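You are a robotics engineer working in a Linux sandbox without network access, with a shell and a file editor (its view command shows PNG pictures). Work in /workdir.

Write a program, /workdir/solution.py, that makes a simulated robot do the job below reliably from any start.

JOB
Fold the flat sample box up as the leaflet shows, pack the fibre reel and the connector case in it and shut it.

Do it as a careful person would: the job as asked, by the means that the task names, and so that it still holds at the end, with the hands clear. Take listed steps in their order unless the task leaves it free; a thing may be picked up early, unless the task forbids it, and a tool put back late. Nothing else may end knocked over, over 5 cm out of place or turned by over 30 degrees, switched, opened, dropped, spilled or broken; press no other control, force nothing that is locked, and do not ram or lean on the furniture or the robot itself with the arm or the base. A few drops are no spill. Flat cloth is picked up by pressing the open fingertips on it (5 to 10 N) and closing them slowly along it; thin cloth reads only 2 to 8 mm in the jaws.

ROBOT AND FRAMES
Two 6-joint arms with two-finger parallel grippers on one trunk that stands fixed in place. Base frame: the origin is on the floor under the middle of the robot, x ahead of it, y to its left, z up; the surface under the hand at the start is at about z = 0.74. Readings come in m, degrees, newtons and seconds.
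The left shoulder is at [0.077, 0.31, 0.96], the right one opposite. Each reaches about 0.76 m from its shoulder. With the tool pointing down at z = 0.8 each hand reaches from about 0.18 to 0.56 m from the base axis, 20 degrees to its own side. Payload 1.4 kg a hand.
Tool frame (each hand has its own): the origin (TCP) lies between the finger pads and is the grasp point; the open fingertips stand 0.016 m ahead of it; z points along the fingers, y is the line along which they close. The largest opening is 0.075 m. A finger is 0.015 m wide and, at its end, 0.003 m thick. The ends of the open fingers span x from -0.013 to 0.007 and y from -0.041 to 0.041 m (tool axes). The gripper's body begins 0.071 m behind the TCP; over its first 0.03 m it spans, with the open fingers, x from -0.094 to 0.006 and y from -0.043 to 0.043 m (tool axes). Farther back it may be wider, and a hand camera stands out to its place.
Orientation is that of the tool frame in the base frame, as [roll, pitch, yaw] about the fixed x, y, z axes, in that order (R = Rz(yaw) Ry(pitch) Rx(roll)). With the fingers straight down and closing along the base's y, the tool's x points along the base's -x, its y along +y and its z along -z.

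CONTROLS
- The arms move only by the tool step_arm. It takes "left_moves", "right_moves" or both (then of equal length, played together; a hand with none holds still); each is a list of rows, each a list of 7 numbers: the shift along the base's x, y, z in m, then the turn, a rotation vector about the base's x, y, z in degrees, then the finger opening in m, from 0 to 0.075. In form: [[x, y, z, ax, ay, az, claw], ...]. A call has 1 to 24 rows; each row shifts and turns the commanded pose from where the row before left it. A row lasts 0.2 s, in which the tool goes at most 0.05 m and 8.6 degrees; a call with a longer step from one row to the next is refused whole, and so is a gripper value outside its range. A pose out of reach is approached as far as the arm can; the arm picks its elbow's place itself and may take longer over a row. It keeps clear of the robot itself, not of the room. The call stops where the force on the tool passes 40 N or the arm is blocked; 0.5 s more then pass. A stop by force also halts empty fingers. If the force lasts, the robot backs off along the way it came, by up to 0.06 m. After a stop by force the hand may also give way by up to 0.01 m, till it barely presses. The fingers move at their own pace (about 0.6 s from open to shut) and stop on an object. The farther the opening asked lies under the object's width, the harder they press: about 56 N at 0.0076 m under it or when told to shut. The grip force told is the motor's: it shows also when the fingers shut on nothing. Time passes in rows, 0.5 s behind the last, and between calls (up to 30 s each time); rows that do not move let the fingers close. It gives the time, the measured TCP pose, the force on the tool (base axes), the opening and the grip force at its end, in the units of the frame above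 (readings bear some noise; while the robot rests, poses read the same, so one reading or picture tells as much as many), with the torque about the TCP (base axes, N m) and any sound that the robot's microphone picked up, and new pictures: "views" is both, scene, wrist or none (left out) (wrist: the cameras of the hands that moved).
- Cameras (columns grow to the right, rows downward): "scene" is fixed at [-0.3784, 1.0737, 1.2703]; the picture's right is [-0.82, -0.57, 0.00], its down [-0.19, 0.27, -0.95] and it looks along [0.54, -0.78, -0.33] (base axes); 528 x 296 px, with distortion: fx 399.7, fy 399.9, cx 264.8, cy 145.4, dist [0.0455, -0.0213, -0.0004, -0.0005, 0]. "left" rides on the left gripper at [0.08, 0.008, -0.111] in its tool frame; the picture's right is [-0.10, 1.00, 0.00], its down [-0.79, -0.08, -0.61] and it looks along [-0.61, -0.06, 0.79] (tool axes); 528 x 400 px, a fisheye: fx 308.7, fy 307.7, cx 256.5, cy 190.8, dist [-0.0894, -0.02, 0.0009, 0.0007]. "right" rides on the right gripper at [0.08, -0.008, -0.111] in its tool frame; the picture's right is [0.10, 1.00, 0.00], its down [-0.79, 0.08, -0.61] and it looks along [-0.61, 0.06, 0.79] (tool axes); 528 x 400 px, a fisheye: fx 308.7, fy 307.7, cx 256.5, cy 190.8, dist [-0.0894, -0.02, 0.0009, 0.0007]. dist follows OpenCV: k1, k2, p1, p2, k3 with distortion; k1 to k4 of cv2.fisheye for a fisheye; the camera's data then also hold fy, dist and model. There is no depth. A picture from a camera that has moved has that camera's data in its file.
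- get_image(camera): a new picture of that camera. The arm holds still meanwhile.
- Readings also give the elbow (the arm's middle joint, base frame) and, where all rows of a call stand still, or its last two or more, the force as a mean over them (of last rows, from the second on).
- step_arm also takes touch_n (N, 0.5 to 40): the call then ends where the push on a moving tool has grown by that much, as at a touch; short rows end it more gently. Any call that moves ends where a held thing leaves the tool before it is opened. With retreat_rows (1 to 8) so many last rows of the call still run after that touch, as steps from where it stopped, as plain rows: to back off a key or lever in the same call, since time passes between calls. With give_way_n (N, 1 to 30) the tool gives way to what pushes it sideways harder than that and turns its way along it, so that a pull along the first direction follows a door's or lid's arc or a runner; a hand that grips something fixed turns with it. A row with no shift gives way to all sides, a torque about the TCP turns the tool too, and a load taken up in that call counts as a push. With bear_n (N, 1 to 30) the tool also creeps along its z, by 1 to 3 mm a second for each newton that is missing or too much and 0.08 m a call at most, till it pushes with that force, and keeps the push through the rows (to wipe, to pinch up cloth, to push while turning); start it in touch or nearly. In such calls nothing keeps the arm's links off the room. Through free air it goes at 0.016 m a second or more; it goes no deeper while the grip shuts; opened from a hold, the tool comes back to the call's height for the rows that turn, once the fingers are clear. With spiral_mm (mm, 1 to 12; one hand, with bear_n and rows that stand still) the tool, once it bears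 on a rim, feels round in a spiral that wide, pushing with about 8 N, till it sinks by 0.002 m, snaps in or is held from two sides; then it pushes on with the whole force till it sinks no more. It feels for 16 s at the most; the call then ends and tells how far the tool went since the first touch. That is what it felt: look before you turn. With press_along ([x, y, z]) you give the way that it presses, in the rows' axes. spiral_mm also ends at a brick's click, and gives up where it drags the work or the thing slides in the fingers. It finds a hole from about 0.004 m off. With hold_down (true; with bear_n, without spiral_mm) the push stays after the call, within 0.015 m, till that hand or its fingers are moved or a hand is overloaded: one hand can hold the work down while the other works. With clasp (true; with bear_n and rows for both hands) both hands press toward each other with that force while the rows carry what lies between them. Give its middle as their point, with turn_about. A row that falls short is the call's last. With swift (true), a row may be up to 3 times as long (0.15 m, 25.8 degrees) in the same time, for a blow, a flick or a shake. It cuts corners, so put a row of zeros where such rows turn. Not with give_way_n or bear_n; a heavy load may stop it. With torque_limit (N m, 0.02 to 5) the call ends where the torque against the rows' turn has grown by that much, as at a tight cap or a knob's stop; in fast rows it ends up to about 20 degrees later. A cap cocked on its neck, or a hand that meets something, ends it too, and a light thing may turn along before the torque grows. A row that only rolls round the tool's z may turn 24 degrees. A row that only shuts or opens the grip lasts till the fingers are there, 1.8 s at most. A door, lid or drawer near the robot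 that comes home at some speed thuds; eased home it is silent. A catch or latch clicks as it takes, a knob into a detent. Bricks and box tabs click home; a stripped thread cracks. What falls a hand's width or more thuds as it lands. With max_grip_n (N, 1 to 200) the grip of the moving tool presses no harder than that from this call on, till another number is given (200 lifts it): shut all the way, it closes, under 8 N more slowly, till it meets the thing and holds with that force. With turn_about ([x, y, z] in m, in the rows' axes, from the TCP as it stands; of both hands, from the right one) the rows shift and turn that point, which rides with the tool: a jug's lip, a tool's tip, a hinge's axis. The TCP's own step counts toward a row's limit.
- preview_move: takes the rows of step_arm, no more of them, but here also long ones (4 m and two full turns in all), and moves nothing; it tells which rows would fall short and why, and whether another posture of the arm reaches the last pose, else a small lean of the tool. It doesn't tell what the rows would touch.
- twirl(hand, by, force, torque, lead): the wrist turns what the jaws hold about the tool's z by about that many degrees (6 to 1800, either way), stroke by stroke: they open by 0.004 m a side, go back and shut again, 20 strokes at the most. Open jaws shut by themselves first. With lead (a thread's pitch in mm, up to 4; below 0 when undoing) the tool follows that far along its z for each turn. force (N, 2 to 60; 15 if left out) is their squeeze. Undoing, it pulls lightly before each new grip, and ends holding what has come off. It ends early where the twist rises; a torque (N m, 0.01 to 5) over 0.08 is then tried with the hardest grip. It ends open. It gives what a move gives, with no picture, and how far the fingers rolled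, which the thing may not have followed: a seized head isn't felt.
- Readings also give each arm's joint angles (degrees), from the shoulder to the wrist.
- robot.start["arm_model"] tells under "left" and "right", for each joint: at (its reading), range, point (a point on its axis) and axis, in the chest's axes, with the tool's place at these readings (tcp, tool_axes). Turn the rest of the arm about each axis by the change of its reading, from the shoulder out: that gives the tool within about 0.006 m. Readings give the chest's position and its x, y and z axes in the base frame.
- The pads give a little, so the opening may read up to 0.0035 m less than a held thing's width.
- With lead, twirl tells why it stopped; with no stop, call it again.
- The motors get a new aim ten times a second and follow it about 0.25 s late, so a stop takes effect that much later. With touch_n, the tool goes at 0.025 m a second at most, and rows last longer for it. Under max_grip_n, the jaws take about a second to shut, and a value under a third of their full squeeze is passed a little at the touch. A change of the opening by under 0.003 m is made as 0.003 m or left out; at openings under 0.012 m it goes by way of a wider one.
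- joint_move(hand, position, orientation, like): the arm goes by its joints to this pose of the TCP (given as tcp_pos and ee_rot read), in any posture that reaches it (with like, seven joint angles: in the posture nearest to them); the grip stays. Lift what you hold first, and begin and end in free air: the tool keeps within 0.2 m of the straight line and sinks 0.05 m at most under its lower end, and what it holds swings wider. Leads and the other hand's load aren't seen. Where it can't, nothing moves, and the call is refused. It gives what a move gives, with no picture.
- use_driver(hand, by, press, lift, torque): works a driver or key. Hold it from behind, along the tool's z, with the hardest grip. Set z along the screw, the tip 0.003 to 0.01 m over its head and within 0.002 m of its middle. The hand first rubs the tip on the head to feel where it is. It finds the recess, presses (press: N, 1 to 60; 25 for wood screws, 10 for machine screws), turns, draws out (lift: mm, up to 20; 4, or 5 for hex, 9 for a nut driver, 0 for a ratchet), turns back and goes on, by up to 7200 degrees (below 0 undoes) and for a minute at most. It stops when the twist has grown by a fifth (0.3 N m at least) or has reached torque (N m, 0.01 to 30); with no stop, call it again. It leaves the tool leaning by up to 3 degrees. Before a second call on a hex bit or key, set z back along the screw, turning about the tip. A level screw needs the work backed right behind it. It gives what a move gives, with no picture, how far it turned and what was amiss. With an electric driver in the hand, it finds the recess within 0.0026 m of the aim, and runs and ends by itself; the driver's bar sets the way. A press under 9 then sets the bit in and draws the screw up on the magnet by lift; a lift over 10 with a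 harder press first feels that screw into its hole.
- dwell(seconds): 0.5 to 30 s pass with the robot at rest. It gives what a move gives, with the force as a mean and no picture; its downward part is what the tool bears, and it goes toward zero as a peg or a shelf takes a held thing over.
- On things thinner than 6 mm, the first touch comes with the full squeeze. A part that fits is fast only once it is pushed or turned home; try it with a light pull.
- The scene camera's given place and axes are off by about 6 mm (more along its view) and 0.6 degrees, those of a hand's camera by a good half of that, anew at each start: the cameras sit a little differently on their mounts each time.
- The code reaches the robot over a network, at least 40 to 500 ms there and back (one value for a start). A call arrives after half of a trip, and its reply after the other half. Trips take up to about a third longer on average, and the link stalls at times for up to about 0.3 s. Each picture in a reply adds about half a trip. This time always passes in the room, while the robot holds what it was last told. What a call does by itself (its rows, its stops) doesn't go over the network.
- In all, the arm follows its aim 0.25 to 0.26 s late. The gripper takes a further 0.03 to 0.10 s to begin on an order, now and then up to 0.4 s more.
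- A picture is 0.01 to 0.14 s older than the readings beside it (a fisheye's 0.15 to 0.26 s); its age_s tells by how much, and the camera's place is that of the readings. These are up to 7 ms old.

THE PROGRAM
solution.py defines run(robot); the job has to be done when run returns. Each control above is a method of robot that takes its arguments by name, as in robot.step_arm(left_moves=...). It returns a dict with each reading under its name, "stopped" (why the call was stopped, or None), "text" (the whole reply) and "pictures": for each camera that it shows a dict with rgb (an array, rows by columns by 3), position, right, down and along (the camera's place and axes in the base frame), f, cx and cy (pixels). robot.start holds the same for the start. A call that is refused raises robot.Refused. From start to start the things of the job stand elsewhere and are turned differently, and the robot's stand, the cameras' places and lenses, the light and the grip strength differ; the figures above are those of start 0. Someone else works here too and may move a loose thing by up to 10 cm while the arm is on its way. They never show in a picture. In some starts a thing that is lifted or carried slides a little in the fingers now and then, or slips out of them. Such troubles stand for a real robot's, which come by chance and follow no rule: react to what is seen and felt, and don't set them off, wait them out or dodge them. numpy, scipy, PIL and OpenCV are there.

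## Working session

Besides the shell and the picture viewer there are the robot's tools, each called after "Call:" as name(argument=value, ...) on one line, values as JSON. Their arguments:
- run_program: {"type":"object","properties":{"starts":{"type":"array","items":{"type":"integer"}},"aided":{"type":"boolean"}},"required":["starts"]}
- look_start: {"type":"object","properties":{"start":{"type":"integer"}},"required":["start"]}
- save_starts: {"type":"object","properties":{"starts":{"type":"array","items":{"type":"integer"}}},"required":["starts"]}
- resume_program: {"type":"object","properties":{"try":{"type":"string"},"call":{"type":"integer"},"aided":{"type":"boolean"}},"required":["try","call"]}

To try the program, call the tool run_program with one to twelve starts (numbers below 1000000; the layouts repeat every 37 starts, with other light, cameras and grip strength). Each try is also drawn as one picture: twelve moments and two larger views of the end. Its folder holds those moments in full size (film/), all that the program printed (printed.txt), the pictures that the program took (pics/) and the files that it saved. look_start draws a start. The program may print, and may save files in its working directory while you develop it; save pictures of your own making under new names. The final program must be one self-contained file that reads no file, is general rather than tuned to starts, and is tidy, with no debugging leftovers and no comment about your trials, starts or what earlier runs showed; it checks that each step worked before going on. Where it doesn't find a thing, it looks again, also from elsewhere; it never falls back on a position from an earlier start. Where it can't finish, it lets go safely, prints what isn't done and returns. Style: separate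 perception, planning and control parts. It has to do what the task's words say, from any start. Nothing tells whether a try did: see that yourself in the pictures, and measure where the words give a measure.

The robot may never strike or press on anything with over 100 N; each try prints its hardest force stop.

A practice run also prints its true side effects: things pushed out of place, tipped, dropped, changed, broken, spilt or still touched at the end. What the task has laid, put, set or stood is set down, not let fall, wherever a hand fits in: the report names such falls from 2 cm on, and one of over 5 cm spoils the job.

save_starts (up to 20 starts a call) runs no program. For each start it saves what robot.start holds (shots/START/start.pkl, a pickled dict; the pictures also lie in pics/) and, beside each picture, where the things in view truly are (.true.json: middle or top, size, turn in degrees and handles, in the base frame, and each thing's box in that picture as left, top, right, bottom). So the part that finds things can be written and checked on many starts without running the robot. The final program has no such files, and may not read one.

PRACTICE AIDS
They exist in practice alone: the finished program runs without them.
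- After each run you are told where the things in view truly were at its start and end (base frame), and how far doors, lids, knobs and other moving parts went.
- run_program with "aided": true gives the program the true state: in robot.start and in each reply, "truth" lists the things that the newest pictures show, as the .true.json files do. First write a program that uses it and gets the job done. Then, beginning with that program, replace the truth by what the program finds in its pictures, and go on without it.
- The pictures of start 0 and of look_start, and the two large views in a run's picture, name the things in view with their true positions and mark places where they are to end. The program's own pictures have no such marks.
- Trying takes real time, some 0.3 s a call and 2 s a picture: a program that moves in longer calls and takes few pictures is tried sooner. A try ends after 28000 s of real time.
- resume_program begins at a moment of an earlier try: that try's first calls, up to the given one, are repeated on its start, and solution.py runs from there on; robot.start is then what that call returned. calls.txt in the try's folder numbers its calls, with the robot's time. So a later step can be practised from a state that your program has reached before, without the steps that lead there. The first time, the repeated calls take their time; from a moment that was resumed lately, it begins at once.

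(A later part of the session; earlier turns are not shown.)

```bash
cd /workdir && cat src/00_head.py src/10_arm.py src/15_hull.py src/20_box.py
```

```text
"""Fold the flat sample box, pack the fibre reel and the connector case, and shut the lid.

Parts: geometry, models of the arm and of the box, perception, calibration, control,
planning, and the job itself. Lengths are in metres, poses are 4x4 matrices.
"""
from itertools import product

import cv2
import numpy as np
from scipy.ndimage import map_coordinates
from scipy.optimize import least_squares
from scipy.spatial import ConvexHull
from scipy.spatial.distance import cdist
from scipy.spatial.transform import Rotation

HANDS = ("left", "right")
TABLE_Z = 0.74
UP = np.array([0.0, 0.0, 1.0])
inv = np.linalg.inv
norm = np.linalg.norm


class Trouble(Exception):
    """A step of the job could not be done."""


# ---------------------------------------------------------------------------
# Geometry
# ---------------------------------------------------------------------------

def turn(axis, angle):
    """Rotation matrix about a unit axis, angle in radians."""
    x, y, z = axis
    k = np.array([[0.0, -z, y], [z, 0.0, -x], [-y, x, 0.0]])
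    return np.eye(3) + np.sin(angle) * k + (1 - np.cos(angle)) * k @ k


def rx(degrees):
    return turn((1, 0, 0), np.radians(degrees))


def ry(degrees):
    return turn((0, 1, 0), np.radians(degrees))


def rz(degrees):
    return turn((0, 0, 1), np.radians(degrees))


def frame(position=(0, 0, 0), rotation=np.eye(3)):
    pose = np.eye(4)
    pose[:3, :3] = rotation
    pose[:3, 3] = position
    return pose


def hinge(point, axis, angle):
    """Motion that turns about the line through point along axis."""
    rotation = turn(axis, angle)
    return frame(np.asarray(point) - rotation @ point, rotation)


def apply(pose, points):
    return np.asarray(points, float) @ pose[:3, :3].T + pose[:3, 3]


def from_vector(v):
    """Pose from a shift and a rotation vector."""
    angle = norm(v[3:6])
    return frame(v[:3], turn(np.asarray(v[3:6]) / angle, angle) if angle > 1e-12 else np.eye(3))


def rotation_vector(rotation):
    return Rotation.from_matrix(rotation[:3, :3]).as_rotvec()


def to_vector(pose):
    return np.r_[pose[:3, 3], rotation_vector(pose)]


def blend(a, b, t):
    """Pose at the share t of the straight way from a to b."""
    swing = from_vector(np.r_[0, 0, 0, t * rotation_vector(b[:3, :3] @ a[:3, :3].T)])
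    return frame(a[:3, 3] + t * (b[:3, 3] - a[:3, 3]), swing[:3, :3] @ a[:3, :3])


def on_table(x, y, yaw):
    return frame((x, y, TABLE_Z), turn((0, 0, 1), yaw))


def heading(pose):
    return np.arctan2(pose[1, 0], pose[0, 0])


def wrap(angle):
    return (angle + np.pi) % (2 * np.pi) - np.pi


# ---------------------------------------------------------------------------
# Model of the arm (given for the left one; the right one is its mirror image)
# ---------------------------------------------------------------------------

JOINT_AXES = np.array([[0, 0, -1], [0, 1, 0], [0, 1, 0], [0, 1, 0], [-1, 0, 0], [0, 1, 0]], float)
JOINT_POINTS = np.array([[0.06, 0.3, 0.92], [0.08, 0.3, 0.96], [0.08, 0.3, 1.224],
                         [0.02, 0.3, 1.469], [0.02, 0.3, 1.543], [0.02, 0.3, 1.543]])
JOINT_RANGES = np.radians([[-148, 173], [-88, 118], [2, 175], [-88, 88], [2, 178], [-118, 118]])
TOOL_AT_ZERO = frame((0.064, 0.1337, 1.543), rx(90))
MIRROR = np.diag([1.0, -1.0, 1.0, 1.0])
JOINT_STIFFNESS = np.array([80.0, 80, 80, 10, 10, 10])
FRICTION_BAND = np.radians([0.42, 1.4, 0.9, 0.8, 0.72, 0.82])
GEAR_PLAY = np.radians([0.25, 0.1, 0.04, 0.12, 0.2, 0.25])
TIP = 0.016
OPEN = 0.075


def sided(hand, pose):
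    return pose if hand == "left" else MIRROR @ pose @ MIRROR


def link_motions(q):
    motions, motion = [], np.eye(4)
    for point, axis, angle in zip(JOINT_POINTS, JOINT_AXES, q):
        motion = motion @ hinge(point, axis, angle)
        motions.append(motion)
    return motions


def forward(hand, q):
    return sided(hand, link_motions(q)[-1] @ TOOL_AT_ZERO)


def jacobian(hand, q):
    """Shift of the TCP and turn of the tool for each joint, as a 6x6 matrix."""
    motions = link_motions(q)
    tcp = (motions[-1] @ TOOL_AT_ZERO)[:3, 3]
    columns = []
    for motion, point, axis in zip(motions, JOINT_POINTS, JOINT_AXES):
        axis = motion[:3, :3] @ axis
        columns.append(np.r_[np.cross(axis, tcp - apply(motion, point)), axis])
    return (np.array(columns) * ((1,) * 6 if hand == "left" else (1, -1, 1, -1, 1, -1))).T


def inverse(hand, pose):
    """Joint angles for a tool pose, or None if it is too far away."""
    pose = sided(hand, pose)
    x, _, z, tcp = pose[:3].T
    wrist = tcp - 0.044 * x - 0.1663 * z - (0.06, 0.3, 0.96)
    azimuth = np.arctan2(wrist[1], wrist[0])
    out = np.array([np.cos(azimuth), np.sin(azimuth), 0])
    pitch = np.arctan2(z @ out, z[2]) % (2 * np.pi)
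    reach, height = wrist @ out - 0.02 - 0.074 * np.sin(pitch), wrist[2] - 0.074 * np.cos(pitch)
    upper, fore = 0.264, np.hypot(0.06, 0.245)
    cosine = (reach ** 2 + height ** 2 - upper ** 2 - fore ** 2) / (2 * upper * fore)
    if abs(cosine) > 1:
        return None
    bend = np.arccos(cosine)
    shoulder = np.arctan2(reach, height) - np.arctan2(fore * np.sin(bend), upper + fore * cosine)
    elbow = bend + np.arctan2(0.06, 0.245)
    swing = np.arccos(np.clip(z[0] * out[1] - z[1] * out[0], -1, 1))
    q = np.array([-azimuth, shoulder, elbow, pitch - shoulder - elbow, swing, 0.0])
    q[5] = -heading(forward("left", q).T[:3, :3] @ pose[:3, :3])
    return q


def strain_for(hand, q, wrench):
    """How far the motors' aims must lead for a wrench, and the share of it that they may give:
    a command that lies too far from the arm makes the robot take it as blocked."""
    motion = jacobian(hand, q)
    strain = motion.T @ wrench / JOINT_STIFFNESS
    share = 1 / max(1, norm(motion[:3] @ strain) / 0.09, np.degrees(abs(strain[:3]).max()) / 4.4)
    return share * strain, share


def joint_room(q):
    """Least distance of any joint from its end, in degrees; negative if out of reach."""
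    if q is None:
        return -90.0
    stretch = q[2] - np.radians(20)
    return np.degrees(min((q - JOINT_RANGES[:, 0]).min(), (JOINT_RANGES[:, 1] - q).min(), stretch))


class ArmModel:
    """Where the tool truly is for given motor angles: a shifted base and joint zeros."""

    SPREAD = np.r_[0.012, 0.008, 0.006, 0.005, 0.008, 0.002, np.radians([0.4, 0.5, 0.5, 2.5, 2, 2.5])]

    def __init__(self, hand, errors=np.zeros(12)):
        self.hand, self.errors = hand, errors
        foot = sided(hand, frame(JOINT_POINTS[0]))
        self.base = foot @ from_vector(errors[:6]) @ inv(foot)

    def tool(self, q):
        return self.base @ forward(self.hand, q + self.errors[6:])

    def joints(self, pose):
        q = inverse(self.hand, inv(self.base) @ pose)
        return None if q is None else q - self.errors[6:]

    def hull(self, q, width):
        return carried(self.base, hull(self.hand, q + self.errors[6:], width))


def _balls(a, b, radius, count):
    return [(*point, radius) for point in np.linspace(a, b, count)]


FINGER_BALLS = np.array(
    _balls((-0.002, 0.001, 0.012), (0.003, 0.001, 0.012), 0.004, 2)
    + _balls((-0.011, 0.002, 0.001), (0.002, 0.002, 0.001), 0.005, 2)
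    + _balls((-0.022, 0.003, -0.014), (0, 0.003, -0.014), 0.007, 3)
    + _balls((-0.036, 0.008, -0.033), (-0.003, 0.008, -0.033), 0.010, 3)
    + _balls((-0.05, 0.013, -0.052), (-0.005, 0.013, -0.052), 0.012, 3))
CAMERA_BALLS = np.array([(0.093, 0, -0.126, 0.028)] + _balls((0, 0, -0.125), (0.055, 0, -0.125), 0.01, 3))
PALM_BALLS = np.array([(x, y, -0.076, 0.021) for x in (-0.078, -0.044, -0.01) for y in (-0.029, 0, 0.029)]
                      + _balls((-0.044, 0, -0.11), (-0.044, 0, -0.18), 0.034, 4))
LINK_BALLS = {
    1: np.array(_balls(JOINT_POINTS[1] + (0, 0, 0.08), JOINT_POINTS[2], 0.044, 5)),
    2: np.array(_balls(JOINT_POINTS[2] + (-0.05, 0, 0.02), JOINT_POINTS[3], 0.038, 7)
                + _balls(JOINT_POINTS[3] - (0, 0.015, 0), JOINT_POINTS[3] + (0, 0.015, 0), 0.038, 2)),
    3: np.array(_balls(JOINT_POINTS[4] + (0.012, 0, 0), JOINT_POINTS[4] - (0.055, 0, 0), 0.036, 3)
                + [(*(JOINT_POINTS[4] - (0.025, 0, 0.035)), 0.032)]),
}
FINGERS = slice(0, 2 * len(FINGER_BALLS))
BULK = slice(FINGERS.stop, None)
GUARDED = slice(FINGERS.stop + len(CAMERA_BALLS), None)
BODY_BLOCKS = np.array([[(-0.09, -0.435, 0.79), (0.162, 0.435, 0.865)],
                        [(-0.08, -0.08, 0), (0.08, 0.08, 0.79)],
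                        [(-0.09, -0.04, 0.86), (0, 0.04, 2)]])


def carried(pose, balls):
    return np.c_[apply(pose, balls[:, :3]), balls[:, 3]]


def hull(hand, q, width):
    """Balls (x, y, z, radius) that fill an arm: fingers, camera, palm, then the links."""
    motions = link_motions(q)
    finger = FINGER_BALLS + (0, width / 2, 0, 0)
    tool = np.r_[finger, finger * (1, -1, 1, 1), CAMERA_BALLS, PALM_BALLS]
    balls = np.concatenate([carried(motions[-1] @ TOOL_AT_ZERO, tool)]
                           + [carried(motions[link], own) for link, own in LINK_BALLS.items()])
    return balls if hand == "left" else balls * (1, -1, 1, 1)


def gap_between(a, b):
    return (cdist(a[:, :3], b[:, :3]) - a[:, 3:] - b[:, 3]).min()


def gap_to_block(balls, low, high):
    beyond = np.maximum(low - balls[:, :3], balls[:, :3] - high)
    return (norm(np.maximum(beyond, 0), axis=1) + np.minimum(beyond.max(1), 0) - balls[:, 3]).min()


# ---------------------------------------------------------------------------
# Model of the box. Box frame: origin on the table under the middle of the floor panel,
# y toward the lid, z up. A sign s (+1 or -1) names the side toward +x or -x.
# ---------------------------------------------------------------------------

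CARD = 0.003
HALF_X, HALF_Y, WALL = 0.0865, 0.0765, 0.043
EAR_Y, LID_Y, FLAP_Y, WING_X, TUCK = 0.0731, 0.1196, 0.2626, 0.0822, 0.035


def _panels():
    """name: (parent, point on the crease, axis that folds it up, outline in the flat blank)."""
    def both(half):
        return half + [(-x, y) for x, y in half[::-1]]

    table = {
        "floor": (None, (0, 0), (1, 0, 0), both([(86.5, -76.5), (86.5, 76.5)])),
        "front": ("floor", (0, -76.5), (-1, 0, 0), both([(87.5, -119.5), (87.5, -76.5)])),
        "rim": ("front", (0, -119.5), (-1, 0, 0), both([(84, -126.3), (84, -119.5)])),
        "inner": ("rim", (0, -126.3), (-1, 0, 0), both(
            [(29, -168), (31, -170.8), (63, -170.8), (65, -168), (81.3, -168), (83.5, -126.3)])),
        "back": ("floor", (0, 76.5), (1, 0, 0), both([(86.5, 76.5), (86.5, 119.6)])),
        "lid": ("back", (0, 119.6), (1, 0, 0), both([(82.2, 119.6), (82.2, 262.6)])),
        "flap": ("lid", (0, 262.6), (1, 0, 0), both([(78.5, 262.6), (65, 297.5)])),
    }
    for s in (1, -1):
        def put(name, parent, point, axis, outline):
            table[name, s] = (parent, (s * point[0], point[1]), axis,
                              [(s * x, y) for x, y in outline][::s])
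        put("side", "floor", (86.5, 0), (0, -s, 0),
            [(86.5, -73.1), (129.5, -73.1), (129.5, 73.1), (86.5, 73.1)])
        put("front ear", ("side", s), (108, -73.1), (-1, 0, 0),
            [(89.5, -129), (117, -129), (127.5, -107), (127.5, -73.1), (89.5, -73.1)])
        put("back ear", ("side", s), (108, 73.1), (1, 0, 0),
            [(89.5, 73.1), (127.5, 73.1), (127.5, 103), (117, 124), (89.5, 124)])
        put("wing", "lid", (82.2, 190), (0, -s, 0),
            [(82.2, 124), (92, 129), (102, 138), (110.5, 149.5), (117.2, 163), (117.2, 243.5),
             (82.2, 256)])
    return {name: (parent, np.r_[np.array(point) / 1000, CARD / 2], axis, np.array(outline) / 1000)
            for name, (parent, point, axis, outline) in table.items()}


PANELS = _panels()


def panel_poses(folds):
    """Motion of each panel from the flat blank, for crease angles given in degrees."""
    poses = {None: np.eye(4)}
    for name, (parent, point, axis, _) in PANELS.items():
        angle = folds.get(name, 0)
        poses[name] = poses[parent] @ hinge(point, axis, np.radians(angle)) if angle else poses[parent]
    return poses


def _borders(outline):
    """Half planes (a, b, c) with a x + b y + c <= 0 inside the outline's convex hull."""
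    return ConvexHull(outline).equations


BORDERS = {name: _borders(panel[3]) for name, panel in PANELS.items()}


class Box:
    """The box as it is believed to be: its pose and the angles of its creases."""

    def __init__(self, pose, folds=()):
        self.pose, self.folds = pose, dict(folds)
        self.motions = panel_poses(self.folds)
        self.raised = [name for name in PANELS if self.motions[name][2, 2] < 0.998]

    def at(self, pose):
        return Box(pose, self.folds)

    def folded(self, folds):
        return Box(self.pose, {**self.folds, **folds})

    def angle(self, name):
        return self.folds.get(name, 0)

    def point(self, x, y, z=CARD):
        return apply(self.pose, (x, y, z))

    def crease(self, name, along=0):
        """Frame on a crease: x across the parent panel, y along the crease, z out of the parent."""
        parent, point, axis, _ = PANELS[name]
        local = frame(point + along * abs(np.array(axis)), np.array([np.cross(axis, UP), axis, UP]).T)
        return self.pose @ self.motions[parent] @ local

    def corners(self):
        return np.concatenate([apply(self.pose @ self.motions[name], np.c_[outline, 0 * outline[:, 0]])
                               for name, (_, _, _, outline) in PANELS.items()])

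    def gap(self, balls, ignored=()):
        """Least distance from balls to the panels that stand off the table."""
        least = 1.0
        for name in self.raised:
            if name not in ignored:
                points = apply(inv(self.pose @ self.motions[name]), balls[:, :3])
                beside = (points[:, :2] @ BORDERS[name][:, :2].T + BORDERS[name][:, 2]).max(1)
                off = np.hypot(np.maximum(beside, 0), points[:, 2] - CARD / 2)
                least = min(least, (off - CARD / 2 - balls[:, 3]).min())
        return least
```

```bash
cd /workdir && cat src/30_see.py src/40_cal.py src/50_ctl.py
```

```text
# ---------------------------------------------------------------------------
# Perception
# ---------------------------------------------------------------------------

class Picture:
    """A camera picture with its lens model and the colour maps that the finders use."""

    def __init__(self, data):
        self.data, self.rgb = data, np.asarray(data["rgb"])
        u, _, v = np.linalg.svd(np.array([data["right"], data["down"], data["along"]], float).T)
        self.told = frame(data["position"], u @ v)
        self.pose = self.told
        self.focal = np.array([data["f"], data["fy"]])
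        self.centre = np.array([data["cx"], data["cy"]])
        colour = cv2.GaussianBlur(self.rgb.astype(np.float32), (0, 0), 0.6)
        self.grey = colour.mean(-1)
        self.warmth = (colour[..., 0] - colour[..., 2]) / (colour.sum(-1) + 20)

    def project(self, points):
        """Pixels of points given in the camera's frame."""
        x, y, z = np.moveaxis(np.asarray(points, float), -1, 0)
        k = self.data["dist"]
        if self.data["model"] == "fisheye":
            radius = np.hypot(x, y) + 1e-12
            angle = np.minimum(np.arctan2(radius, z), 1.35)
            a = angle ** 2
            scale = angle * (1 + a * (k[0] + a * (k[1] + a * (k[2] + a * k[3])))) / radius
        else:
            z = np.maximum(z, 1e-3)
            a = np.minimum((x * x + y * y) / z ** 2, 1.5)
            scale = (1 + a * (k[0] + a * (k[1] + a * k[4]))) / z
        return np.stack([x * scale, y * scale], -1) * self.focal + self.centre

    def rays(self, pixels):
        """Unit rays, in the camera's frame, through pixels."""
        xy = (np.asarray(pixels, float) - self.centre) / self.focal
        bent = norm(xy, axis=-1) + 1e-12
        k, r = self.data["dist"], bent
        fisheye = self.data["model"] == "fisheye"
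        last = (k[2], k[3]) if fisheye else (k[4], 0)
        for _ in range(12):
            a = r * r
            r = bent / (1 + a * (k[0] + a * (k[1] + a * (last[0] + a * last[1]))))
        angle = r if fisheye else np.arctan(r)
        return np.concatenate([xy * (np.sin(angle) / bent)[..., None], np.cos(angle)[..., None]], -1)

    def pixels(self, points):
        """Pixels of points given in the base frame."""
        return self.project(apply(inv(self.pose), points))

    def on_plane(self, pixels, height):
        rays = self.rays(pixels) @ self.pose[:3, :3].T
        eye = self.pose[:3, 3]
        return eye + rays * ((height - eye[2]) / np.minimum(rays[..., 2], -1e-3))[..., None]

    def shows(self, pixels, margin=4):
        rows, columns = self.grey.shape
        inside = (pixels > margin).all(-1) & (pixels < (columns - margin, rows - margin)).all(-1)
        if self.data["model"] == "fisheye":
            inside &= norm((pixels - self.centre) / self.focal, axis=-1) < 0.86
        return inside

    @staticmethod
    def sample(image, pixels):
        return map_coordinates(image, [pixels[..., 1], pixels[..., 0]], order=1, mode="nearest")


def along_segments(segments, step=0.004, trim=0.003):
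    """Points along segments, with the segments' directions."""
    points, directions = [], []
    for a, b in segments:
        a, b = np.asarray(a, float), np.asarray(b, float)
        length = norm(b - a)
        if length > 2 * trim:
            for distance in np.linspace(trim, length - trim, max(2, int(length / step))):
                points.append(a + (b - a) * distance / length)
                directions.append((b - a) / length)
    return np.array(points), np.array(directions)


def search_across(picture, image, view, points, directions, reach, kind, least):
    """Look across projected model lines for a falling edge or a dark line.

    Returns the pixels found, the normals along which they were sought and a mask of hits.
    """
    pixels = picture.project(apply(view, points))
    tangents = picture.project(apply(view, points + 0.0005 * directions)) - pixels
    tangents /= norm(tangents, axis=1, keepdims=True) + 1e-12
    normals = tangents[:, ::-1] * (-1, 1)
    half = 10 if kind == "line" else 5
    offsets = np.arange(-4 * reach - half, 4 * reach + half + 1) / 4
    probes = pixels[:, None] + normals[:, None] * offsets[:, None]
    profile = sum(picture.sample(image, probes + side * tangents[:, None]) for side in (-1.2, 0, 1.2)) / 3
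    before, after = profile[:, :-2 * half], profile[:, 2 * half:]
    score = (before + after) / 2 - profile[:, half:-half] if kind == "line" else before - after
    best, peak = score.argmax(1), score.max(1)
    hit = picture.shows(pixels) & (peak > least) & (best > 0) & (best < score.shape[1] - 1)
    weight = np.clip(score - 0.7 * peak[:, None], 0, None)
    weight *= abs(np.arange(score.shape[1]) - best[:, None]) < 7
    shift = (weight * offsets[half:-half]).sum(1) / (weight.sum(1) + 1e-12)
    return pixels + normals * shift[:, None], normals, hit


FINGER_OUTLINE = np.array([[7.08, 21.64, -48.11], [6.76, 7.28, -12.74], [6.71, 2.47, 14.7],
                           [5.95, 0, 14.46], [-4.3, 0, 14.42], [-17.4, 0, -0.38],
                           [-36.35, 1.17, -22.04]]) / 1000


def find_camera_mount(pictures, nominal):
    """Pose of a hand's camera in its tool frame, from the outline of the open fingers."""
    segments = []
    for side in (1, -1):
        corners = ((FINGER_OUTLINE + (0, OPEN / 2, 0)) * (1, side, 1))[::-side]
        segments += zip(corners[:-1], corners[1:])
    points, directions = along_segments(segments, 0.003, 0.001)
    change = np.zeros(6)

    def view(x):
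        return inv(nominal @ from_vector(x))

    for reach in (22, 8, 3):
        found = [search_across(p, p.grey, view(change), points, directions, reach, "edge", 15)
                 for p in pictures]

        def misfit(x):
            pixels = pictures[0].project(apply(view(x), points))
            errors = [((pixels - seen) * normals).sum(1) * hit for seen, normals, hit in found]
            return np.r_[np.concatenate(errors) * 10 / reach, x[:3] / 0.005, x[3:] / 0.006]

        change = least_squares(misfit, change, loss="soft_l1", x_scale=0.001).x
    return nominal @ from_vector(change)


def _blank_lines():
    """The flat blank's outer edge and its creases, as points with directions."""
    half = [(0, -168), (29, -168), (31, -170.8), (63, -170.8), (65, -168), (81.3, -168),
            (83.5, -129), (89.5, -129), (117, -129), (127.5, -107), (127.5, -74), (129.5, -73),
            (129.5, 73), (127.5, 74), (127.5, 103), (117, 124), (89.5, 124), (85, 125.5),
            (92, 129), (102, 138), (110.5, 149.5), (117.2, 163), (117.2, 243.5), (83, 255.7),
            (82.2, 262), (78.5, 262.6), (65, 297.5), (0, 297.5)]
    ring = np.array([(x, y, 3) for x, y in half + [(-x, y) for x, y in half[-2:0:-1]]]) / 1000
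    creases = [((-0.078, y), (0.078, y)) for y in (HALF_Y, LID_Y, FLAP_Y)]
    for s in (1, -1):
        creases += [((s * HALF_X, -0.07), (s * HALF_X, 0.07)), ((s * WING_X, 0.13), (s * WING_X, 0.25))]
        creases += [((s * 0.092, y), (s * 0.125, y)) for y in (-EAR_Y, EAR_Y)]
    creases = [[(*end, CARD) for end in crease] for crease in creases]
    return ring, along_segments(zip(ring, np.roll(ring, -1, 0))), along_segments(creases)


BLANK_RING, BLANK_EDGE, BLANK_CREASES = _blank_lines()


def classify(picture):
    """Masks of card and of dark things (the robot), judged against the table's colour."""
    grey, warmth = picture.grey, picture.warmth
    rows, columns = np.mgrid[:grey.shape[0]:4, :grey.shape[1]:4]
    seen = picture.shows(np.stack([columns, rows], -1))
    bright = np.percentile(grey[::4, ::4][seen], 85)
    plain = warmth[::4, ::4][seen & (grey[::4, ::4] > 0.6 * bright)]
    neutral = min(np.percentile(plain, 15) + 0.01, 0.06)
    red, green, blue = np.moveaxis(cv2.GaussianBlur(picture.rgb.astype(np.float32), (0, 0), 1), -1, 0)
    card = (warmth > neutral + 0.075) & (red - green > 0.12 * (red - blue)) & (grey > 0.2 * bright)
    dark = (grey < 0.45 * bright) & ~card
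    return card, cv2.morphologyEx(dark.astype(np.uint8), cv2.MORPH_OPEN, np.ones((5, 5))) > 0


def table_map(pictures, x_range, y_range, cell):
    """Votes on a grid over the table: positive for card, negative for anything else in sight."""
    grid = np.stack(np.meshgrid(np.arange(*x_range, cell), np.arange(*y_range, cell),
                                [TABLE_Z + CARD], indexing="ij"), -1)[:, :, 0]
    votes = np.zeros(grid.shape[:2], np.float32)
    for picture in pictures:
        card, dark = classify(picture)
        pixels = picture.pixels(grid)
        labels = np.where(card, 1, np.where(dark, 0, -1)).astype(np.float32)
        votes += picture.sample(labels, pixels) * picture.shows(pixels)
    return votes


def search_blank(pictures, near=None):
    """Rough pose of the flat blank, anywhere or near a guess, and how well it fits (0 to 1)."""
    cell, radius = 0.004, 0.32
    if near is None:
        middle, spans, yaws = (0.45, 0.15), (0.25, 0.35), np.radians(np.arange(0, 360, 3))
    else:
        middle, spans = near[:2, 3], (0.06, 0.06)
        yaws = heading(near) + np.radians(np.arange(-12, 13, 1.5))
    ranges = [(m - span - radius, m + span + radius) for m, span in zip(middle, spans)]
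    votes = table_map(pictures, *ranges, cell) / len(pictures)
    size, best = int(2 * radius / cell), (-1, None)
    for yaw in yaws:
        shape = np.zeros((size, size), np.uint8)
        ring = (BLANK_RING @ turn((0, 0, 1), yaw).T + radius)[:, 1::-1] / cell
        cv2.fillPoly(shape, [np.round(ring).astype(np.int32)], 1)
        template = shape * np.float32(2) - cv2.dilate(shape, np.ones((9, 9)))
        score = cv2.matchTemplate(votes, template, cv2.TM_CCORR) / abs(template).sum()
        i, j = np.unravel_index(score.argmax(), score.shape)
        if score[i, j] > best[0]:
            best = score[i, j], on_table(ranges[0][0] + i * cell + radius,
                                         ranges[1][0] + j * cell + radius, yaw)
    return best[1], best[0]


def fit_blank(picture, rough):
    """Pose of the camera in the flat blank's frame and the root of its information matrix.

    Returns None if too little of the blank is seen or it does not fit.
    """
    hidden = cv2.dilate(classify(picture)[1].astype(np.uint8), np.ones((7, 7))).astype(np.float32)
    view = inv(picture.pose) @ rough
    for reach in (12, 9, 6, 4, 3, 2):
        parts = [(BLANK_EDGE, picture.warmth, "edge", 0.035, 0.6)]
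        if reach < 5:
            parts.append((BLANK_CREASES, picture.grey, "line", 2.0, 1.0))
        found, sought = [], 0
        for (points, directions), image, kind, least, weight in parts:
            seen, normals, hit = search_across(picture, image, view, points, directions, reach, kind, least)
            free = picture.shows(seen) & (picture.sample(hidden, seen) == 0)
            hit &= free
            sought += free.sum()
            found.append((points[hit], seen[hit], normals[hit] * weight))
        points, seen, normals = (np.concatenate(column) for column in zip(*found))
        if len(points) < 80:
            return None

        def misfit(x):
            return ((picture.project(apply(view @ from_vector(x), points)) - seen) * normals).sum(1)

        fit = least_squares(misfit, np.zeros(6), loss="soft_l1", f_scale=reach / 8, x_scale=0.002)
        view = view @ from_vector(fit.x)
    if len(points) < 0.7 * sought or np.median(abs(fit.fun)) > 0.4:
        return None
    spread = inv(fit.jac.T @ fit.jac / 1.0 ** 2) + np.diag([0.0004] * 3 + [0.002] * 3) ** 2
    return inv(view), np.linalg.cholesky(inv(spread)).T


# ---------------------------------------------------------------------------
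# Calibration: the blank is the target from which both arms learn their errors
# ---------------------------------------------------------------------------

class Calibration:
    """Sightings of the blank by the hand cameras, and the arm errors that explain them."""

    def __init__(self):
        self.models = {hand: ArmModel(hand) for hand in HANDS}
        self.mounts = {}
        self.places = []
        self.sightings = []

    def new_place(self, pose):
        """The blank has been moved to about this pose."""
        self.places.append(np.r_[pose[:2, 3], heading(pose)])

    def place(self):
        return on_table(*self.places[-1])

    def add(self, hand, q, camera_in_blank, weight):
        self.sightings.append((hand, q, len(self.places) - 1, inv(camera_in_blank), weight))

    def solve(self):
        """Fit the errors of both arms and all places of the blank; returns the worst misfit."""
        def unpack(x):
            models = {hand: ArmModel(hand, x[12 * i:12 * i + 12]) for i, hand in enumerate(HANDS)}
            return models, x[24:].reshape(-1, 3)

        def misfit(x):
            models, places = unpack(x)
            blanks = [inv(on_table(*place)) for place in places]
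            errors = [weight @ to_vector(blanks[k] @ models[hand].tool(q) @ self.mounts[hand] @ view)
                      for hand, q, k, view, weight in self.sightings]
            return np.concatenate(errors + [x[:24] / np.tile(ArmModel.SPREAD, 2), (x - start)[24:]])

        start = np.concatenate([self.models[hand].errors for hand in HANDS] + self.places)
        fit = least_squares(misfit, start, loss="soft_l1", f_scale=2, x_scale=0.002, max_nfev=15)
        self.models, places = unpack(fit.x)
        self.places = list(places)
        return abs(fit.fun[:6 * len(self.sightings)]).max()


# ---------------------------------------------------------------------------
# Control
# ---------------------------------------------------------------------------

def read_pose(reading, hand):
    rotation = Rotation.from_euler("xyz", reading[hand + "_ee_rot"], degrees=True).as_matrix()
    return frame(reading[hand + "_tcp_pos"], rotation)


class Goal:
    """A tool pose with the finger opening and the force that the tool is to exert there.

    The force is given in base axes; it acts at the point `at` of the tool frame.
    """

    def __init__(self, pose, width=None, force=(0, 0, 0), at=(0, 0, TIP)):
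        self.pose, self.width = pose, width
        self.wrench = np.r_[force, np.cross(pose[:3, :3] @ at, force)].astype(float)


class Servo:
    """One soft arm. Its command leads the aim by what friction and the wanted force take."""

    def __init__(self, hand, reading):
        self.hand = hand
        self.command = read_pose(reading, hand)
        self.width = reading[hand + "_width"]
        self.wrench = np.zeros(6)
        self.leads = np.array([-1, 1])[:, None] * (FRICTION_BAND + GEAR_PLAY)
        self.drag = np.zeros(6)
        self.play = np.zeros(6)
        self.aim = inverse(hand, self.command)
        self.update(reading)

    def update(self, reading):
        q = np.radians(np.delete(reading[self.hand + "_joint angles"], 2))
        finer = inverse(self.hand, read_pose(reading, self.hand))
        if finer is not None and abs(finer - q).max() < 0.004:
            q = (q + finer) / 2
        commanded = inverse(self.hand, self.command)
        if commanded is not None:
            self.strain = commanded - q
            self.play = GEAR_PLAY * np.tanh(2 * np.degrees(self.strain))
        self.q = q - self.play

    def row(self, q, width, wrench):
        """The row that aims the joints at q."""
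        low, high = self.leads
        self.drag = np.clip(self.drag + 20 * (q - self.aim) / (high - low), -1, 1)
        self.aim, self.width, self.wrench = q, width, wrench
        lead = (high + low + self.drag * (high - low)) / 2
        motors = q + lead + strain_for(self.hand, q, wrench)[0]
        target = forward(self.hand, np.clip(motors, *(JOINT_RANGES + (0.01, -0.01)).T))
        shift = target[:3, 3] - self.command[:3, 3]
        swing = np.degrees(rotation_vector(target @ inv(self.command)))
        self.command = target
        return np.r_[shift, swing, width]

    def learn(self):
        """After a move through free air: what the dragged joints miss is missing in their lead."""
        error = np.clip(self.aim - self.q, -0.015, 0.015)
        self.leads += 0.7 * error * [self.drag < -0.99, self.drag > 0.99]
        middle, half = self.leads.mean(0), np.diff(self.leads, axis=0)[0] / 2
        half = np.clip(half, 0.6 * FRICTION_BAND, 1.7 * FRICTION_BAND + GEAR_PLAY)
        self.leads = np.clip(middle, -0.025, 0.025) + np.array([-half, half])


class Rig:
    """Both arms, driven by true tool poses in the base frame."""

    def __init__(self, robot):
        self.robot, self.reading = robot, robot.start
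        self.servos = {hand: Servo(hand, robot.start) for hand in HANDS}
        self.calibration = Calibration()

    def model(self, hand):
        return self.calibration.models[hand]

    def tool(self, hand):
        """Where the tool is."""
        return self.model(hand).tool(self.servos[hand].q)

    def aim(self, hand):
        """Where the tool was last sent."""
        return self.model(hand).tool(self.servos[hand].aim)

    def width(self, hand):
        return self.reading[hand + "_width"]

    def joints(self, hand, pose):
        q = self.model(hand).joints(pose)
        if joint_room(q) < 0:
            raise Trouble(f"the {hand} hand cannot reach {pose[:3, 3].round(3)}")
        return q

    def play(self, tracks, **options):
        """Play lists of (joint angles, opening, wrench), one list a hand, side by side."""
        count = max(len(track) for track in tracks.values())
        rows = {hand: [] for hand in tracks}
        for i in range(count):
            steps = {hand: self.servos[hand].row(*track[min(i, len(track) - 1)])
                     for hand, track in tracks.items()}
            parts = int(max(max(norm(s[:3]) / 0.048, norm(s[3:6]) / 8.3) for s in steps.values())) + 1
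            for hand, step in steps.items():
                rows[hand] += [[float(v) for v in (*step[:6] / parts, step[6])]] * parts
        count = len(next(iter(rows.values())))
        calls = -(-count // 24)
        for first in range(0, count, -(-count // calls)):
            last = first + -(-count // calls)
            self.reading = self.robot.step_arm(
                **{hand + "_moves": moves[first:last] for hand, moves in rows.items()}, **options)
            if self.reading["stopped"]:
                break
        upset = self.reading["stopped"] or "out of reach" in self.reading["text"]
        for hand, servo in self.servos.items():
            if upset and hand in tracks:
                servo.command = read_pose(self.reading, hand)
            servo.update(self.reading)
            if upset and hand in tracks:
                servo.aim, servo.drag, servo.wrench = servo.q, np.zeros(6), np.zeros(6)
        return not upset

    def line(self, hand, goals, step=0.008, degrees=3):
        """Track through goals on straight lines from the present aim; it eases out and rests."""
        servo = self.servos[hand]
        poses, widths, wrenches, marks = [self.aim(hand)], [servo.width], [servo.wrench], [0.0]
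        for goal in goals:
            goal = goal if isinstance(goal, Goal) else Goal(goal)
            marks.append(marks[-1] + max(norm(goal.pose[:3, 3] - poses[-1][:3, 3]) / step,
                                         np.degrees(norm(rotation_vector(goal.pose @ inv(poses[-1])))) / degrees,
                                         norm(goal.wrench[:3] - wrenches[-1][:3]) / 4, 0.3))
            poses.append(goal.pose)
            widths.append(widths[-1] if goal.width is None else goal.width)
            wrenches.append(goal.wrench)
        speeds = np.r_[0.5, np.ones(max(0, int(marks[-1] - 0.5))), 0.6, 0.25]
        track = []
        for at in np.interp(np.cumsum(speeds) * marks[-1] / speeds.sum(), marks, range(len(marks))):
            i = min(int(at), len(marks) - 2)
            t = at - i
            track.append((self.joints(hand, blend(poses[i], poses[i + 1], t)),
                          widths[i] + t * (widths[i + 1] - widths[i]),
                          wrenches[i] + t * (wrenches[i + 1] - wrenches[i])))
        return track + track[-1:]

    def swing(self, hand, pose, width=None):
        """Track to a tool pose by the joints, for long ways through free air."""
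        width = self.servos[hand].width if width is None else width
        start, end = self.servos[hand].aim, self.joints(hand, pose)
        rows = int(np.degrees(abs(end - start) / (3, 3, 4, 5, 5, 6)).max()) + 4
        shares = np.arange(1, rows + 1) / rows
        shares = np.r_[shares * shares * (3 - 2 * shares), 1]
        return [(start + t * (end - start), width, np.zeros(6)) for t in shares]

    def move(self, hand, *goals, step=0.008, degrees=3, **options):
        return self.play({hand: self.line(hand, goals, step, degrees)}, **options)

    def travel(self, hand, pose, width=None):
        return self.play({hand: self.swing(hand, pose, width)})

    def grip(self, hand, width, rows=4, **options):
        servo = self.servos[hand]
        return self.play({hand: [(servo.aim, width, servo.wrench)] * rows}, **options)

    def settle(self, hand, tolerance=0.0012, tries=4):
        """In free air, nudge the joints until the fingertips are where they were sent."""
        servo = self.servos[hand]
        for attempt in range(tries + 1):
            miss = norm(apply(self.aim(hand), (0, 0, TIP)) - apply(self.tool(hand), (0, 0, TIP)))
            error = servo.aim - servo.q
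            servo.learn()
            if attempt == tries or miss < tolerance and abs(error).max() < np.radians(0.6):
                return miss
            wrong = abs(error) > np.radians([0.12, 0.12, 0.14, 0.18, 0.22, 0.4])
            servo.drag = np.where(wrong, np.sign(error), 0.8 * servo.drag)
            self.grip(hand, servo.width, rows=3)

    def look(self, hand):
        """A new picture from a hand's camera, placed by the calibration."""
        picture = Picture(self.robot.get_image(camera=hand)["pictures"][hand])
        if hand in self.calibration.mounts:
            picture.pose = self.tool(hand) @ self.calibration.mounts[hand]
        return picture
```

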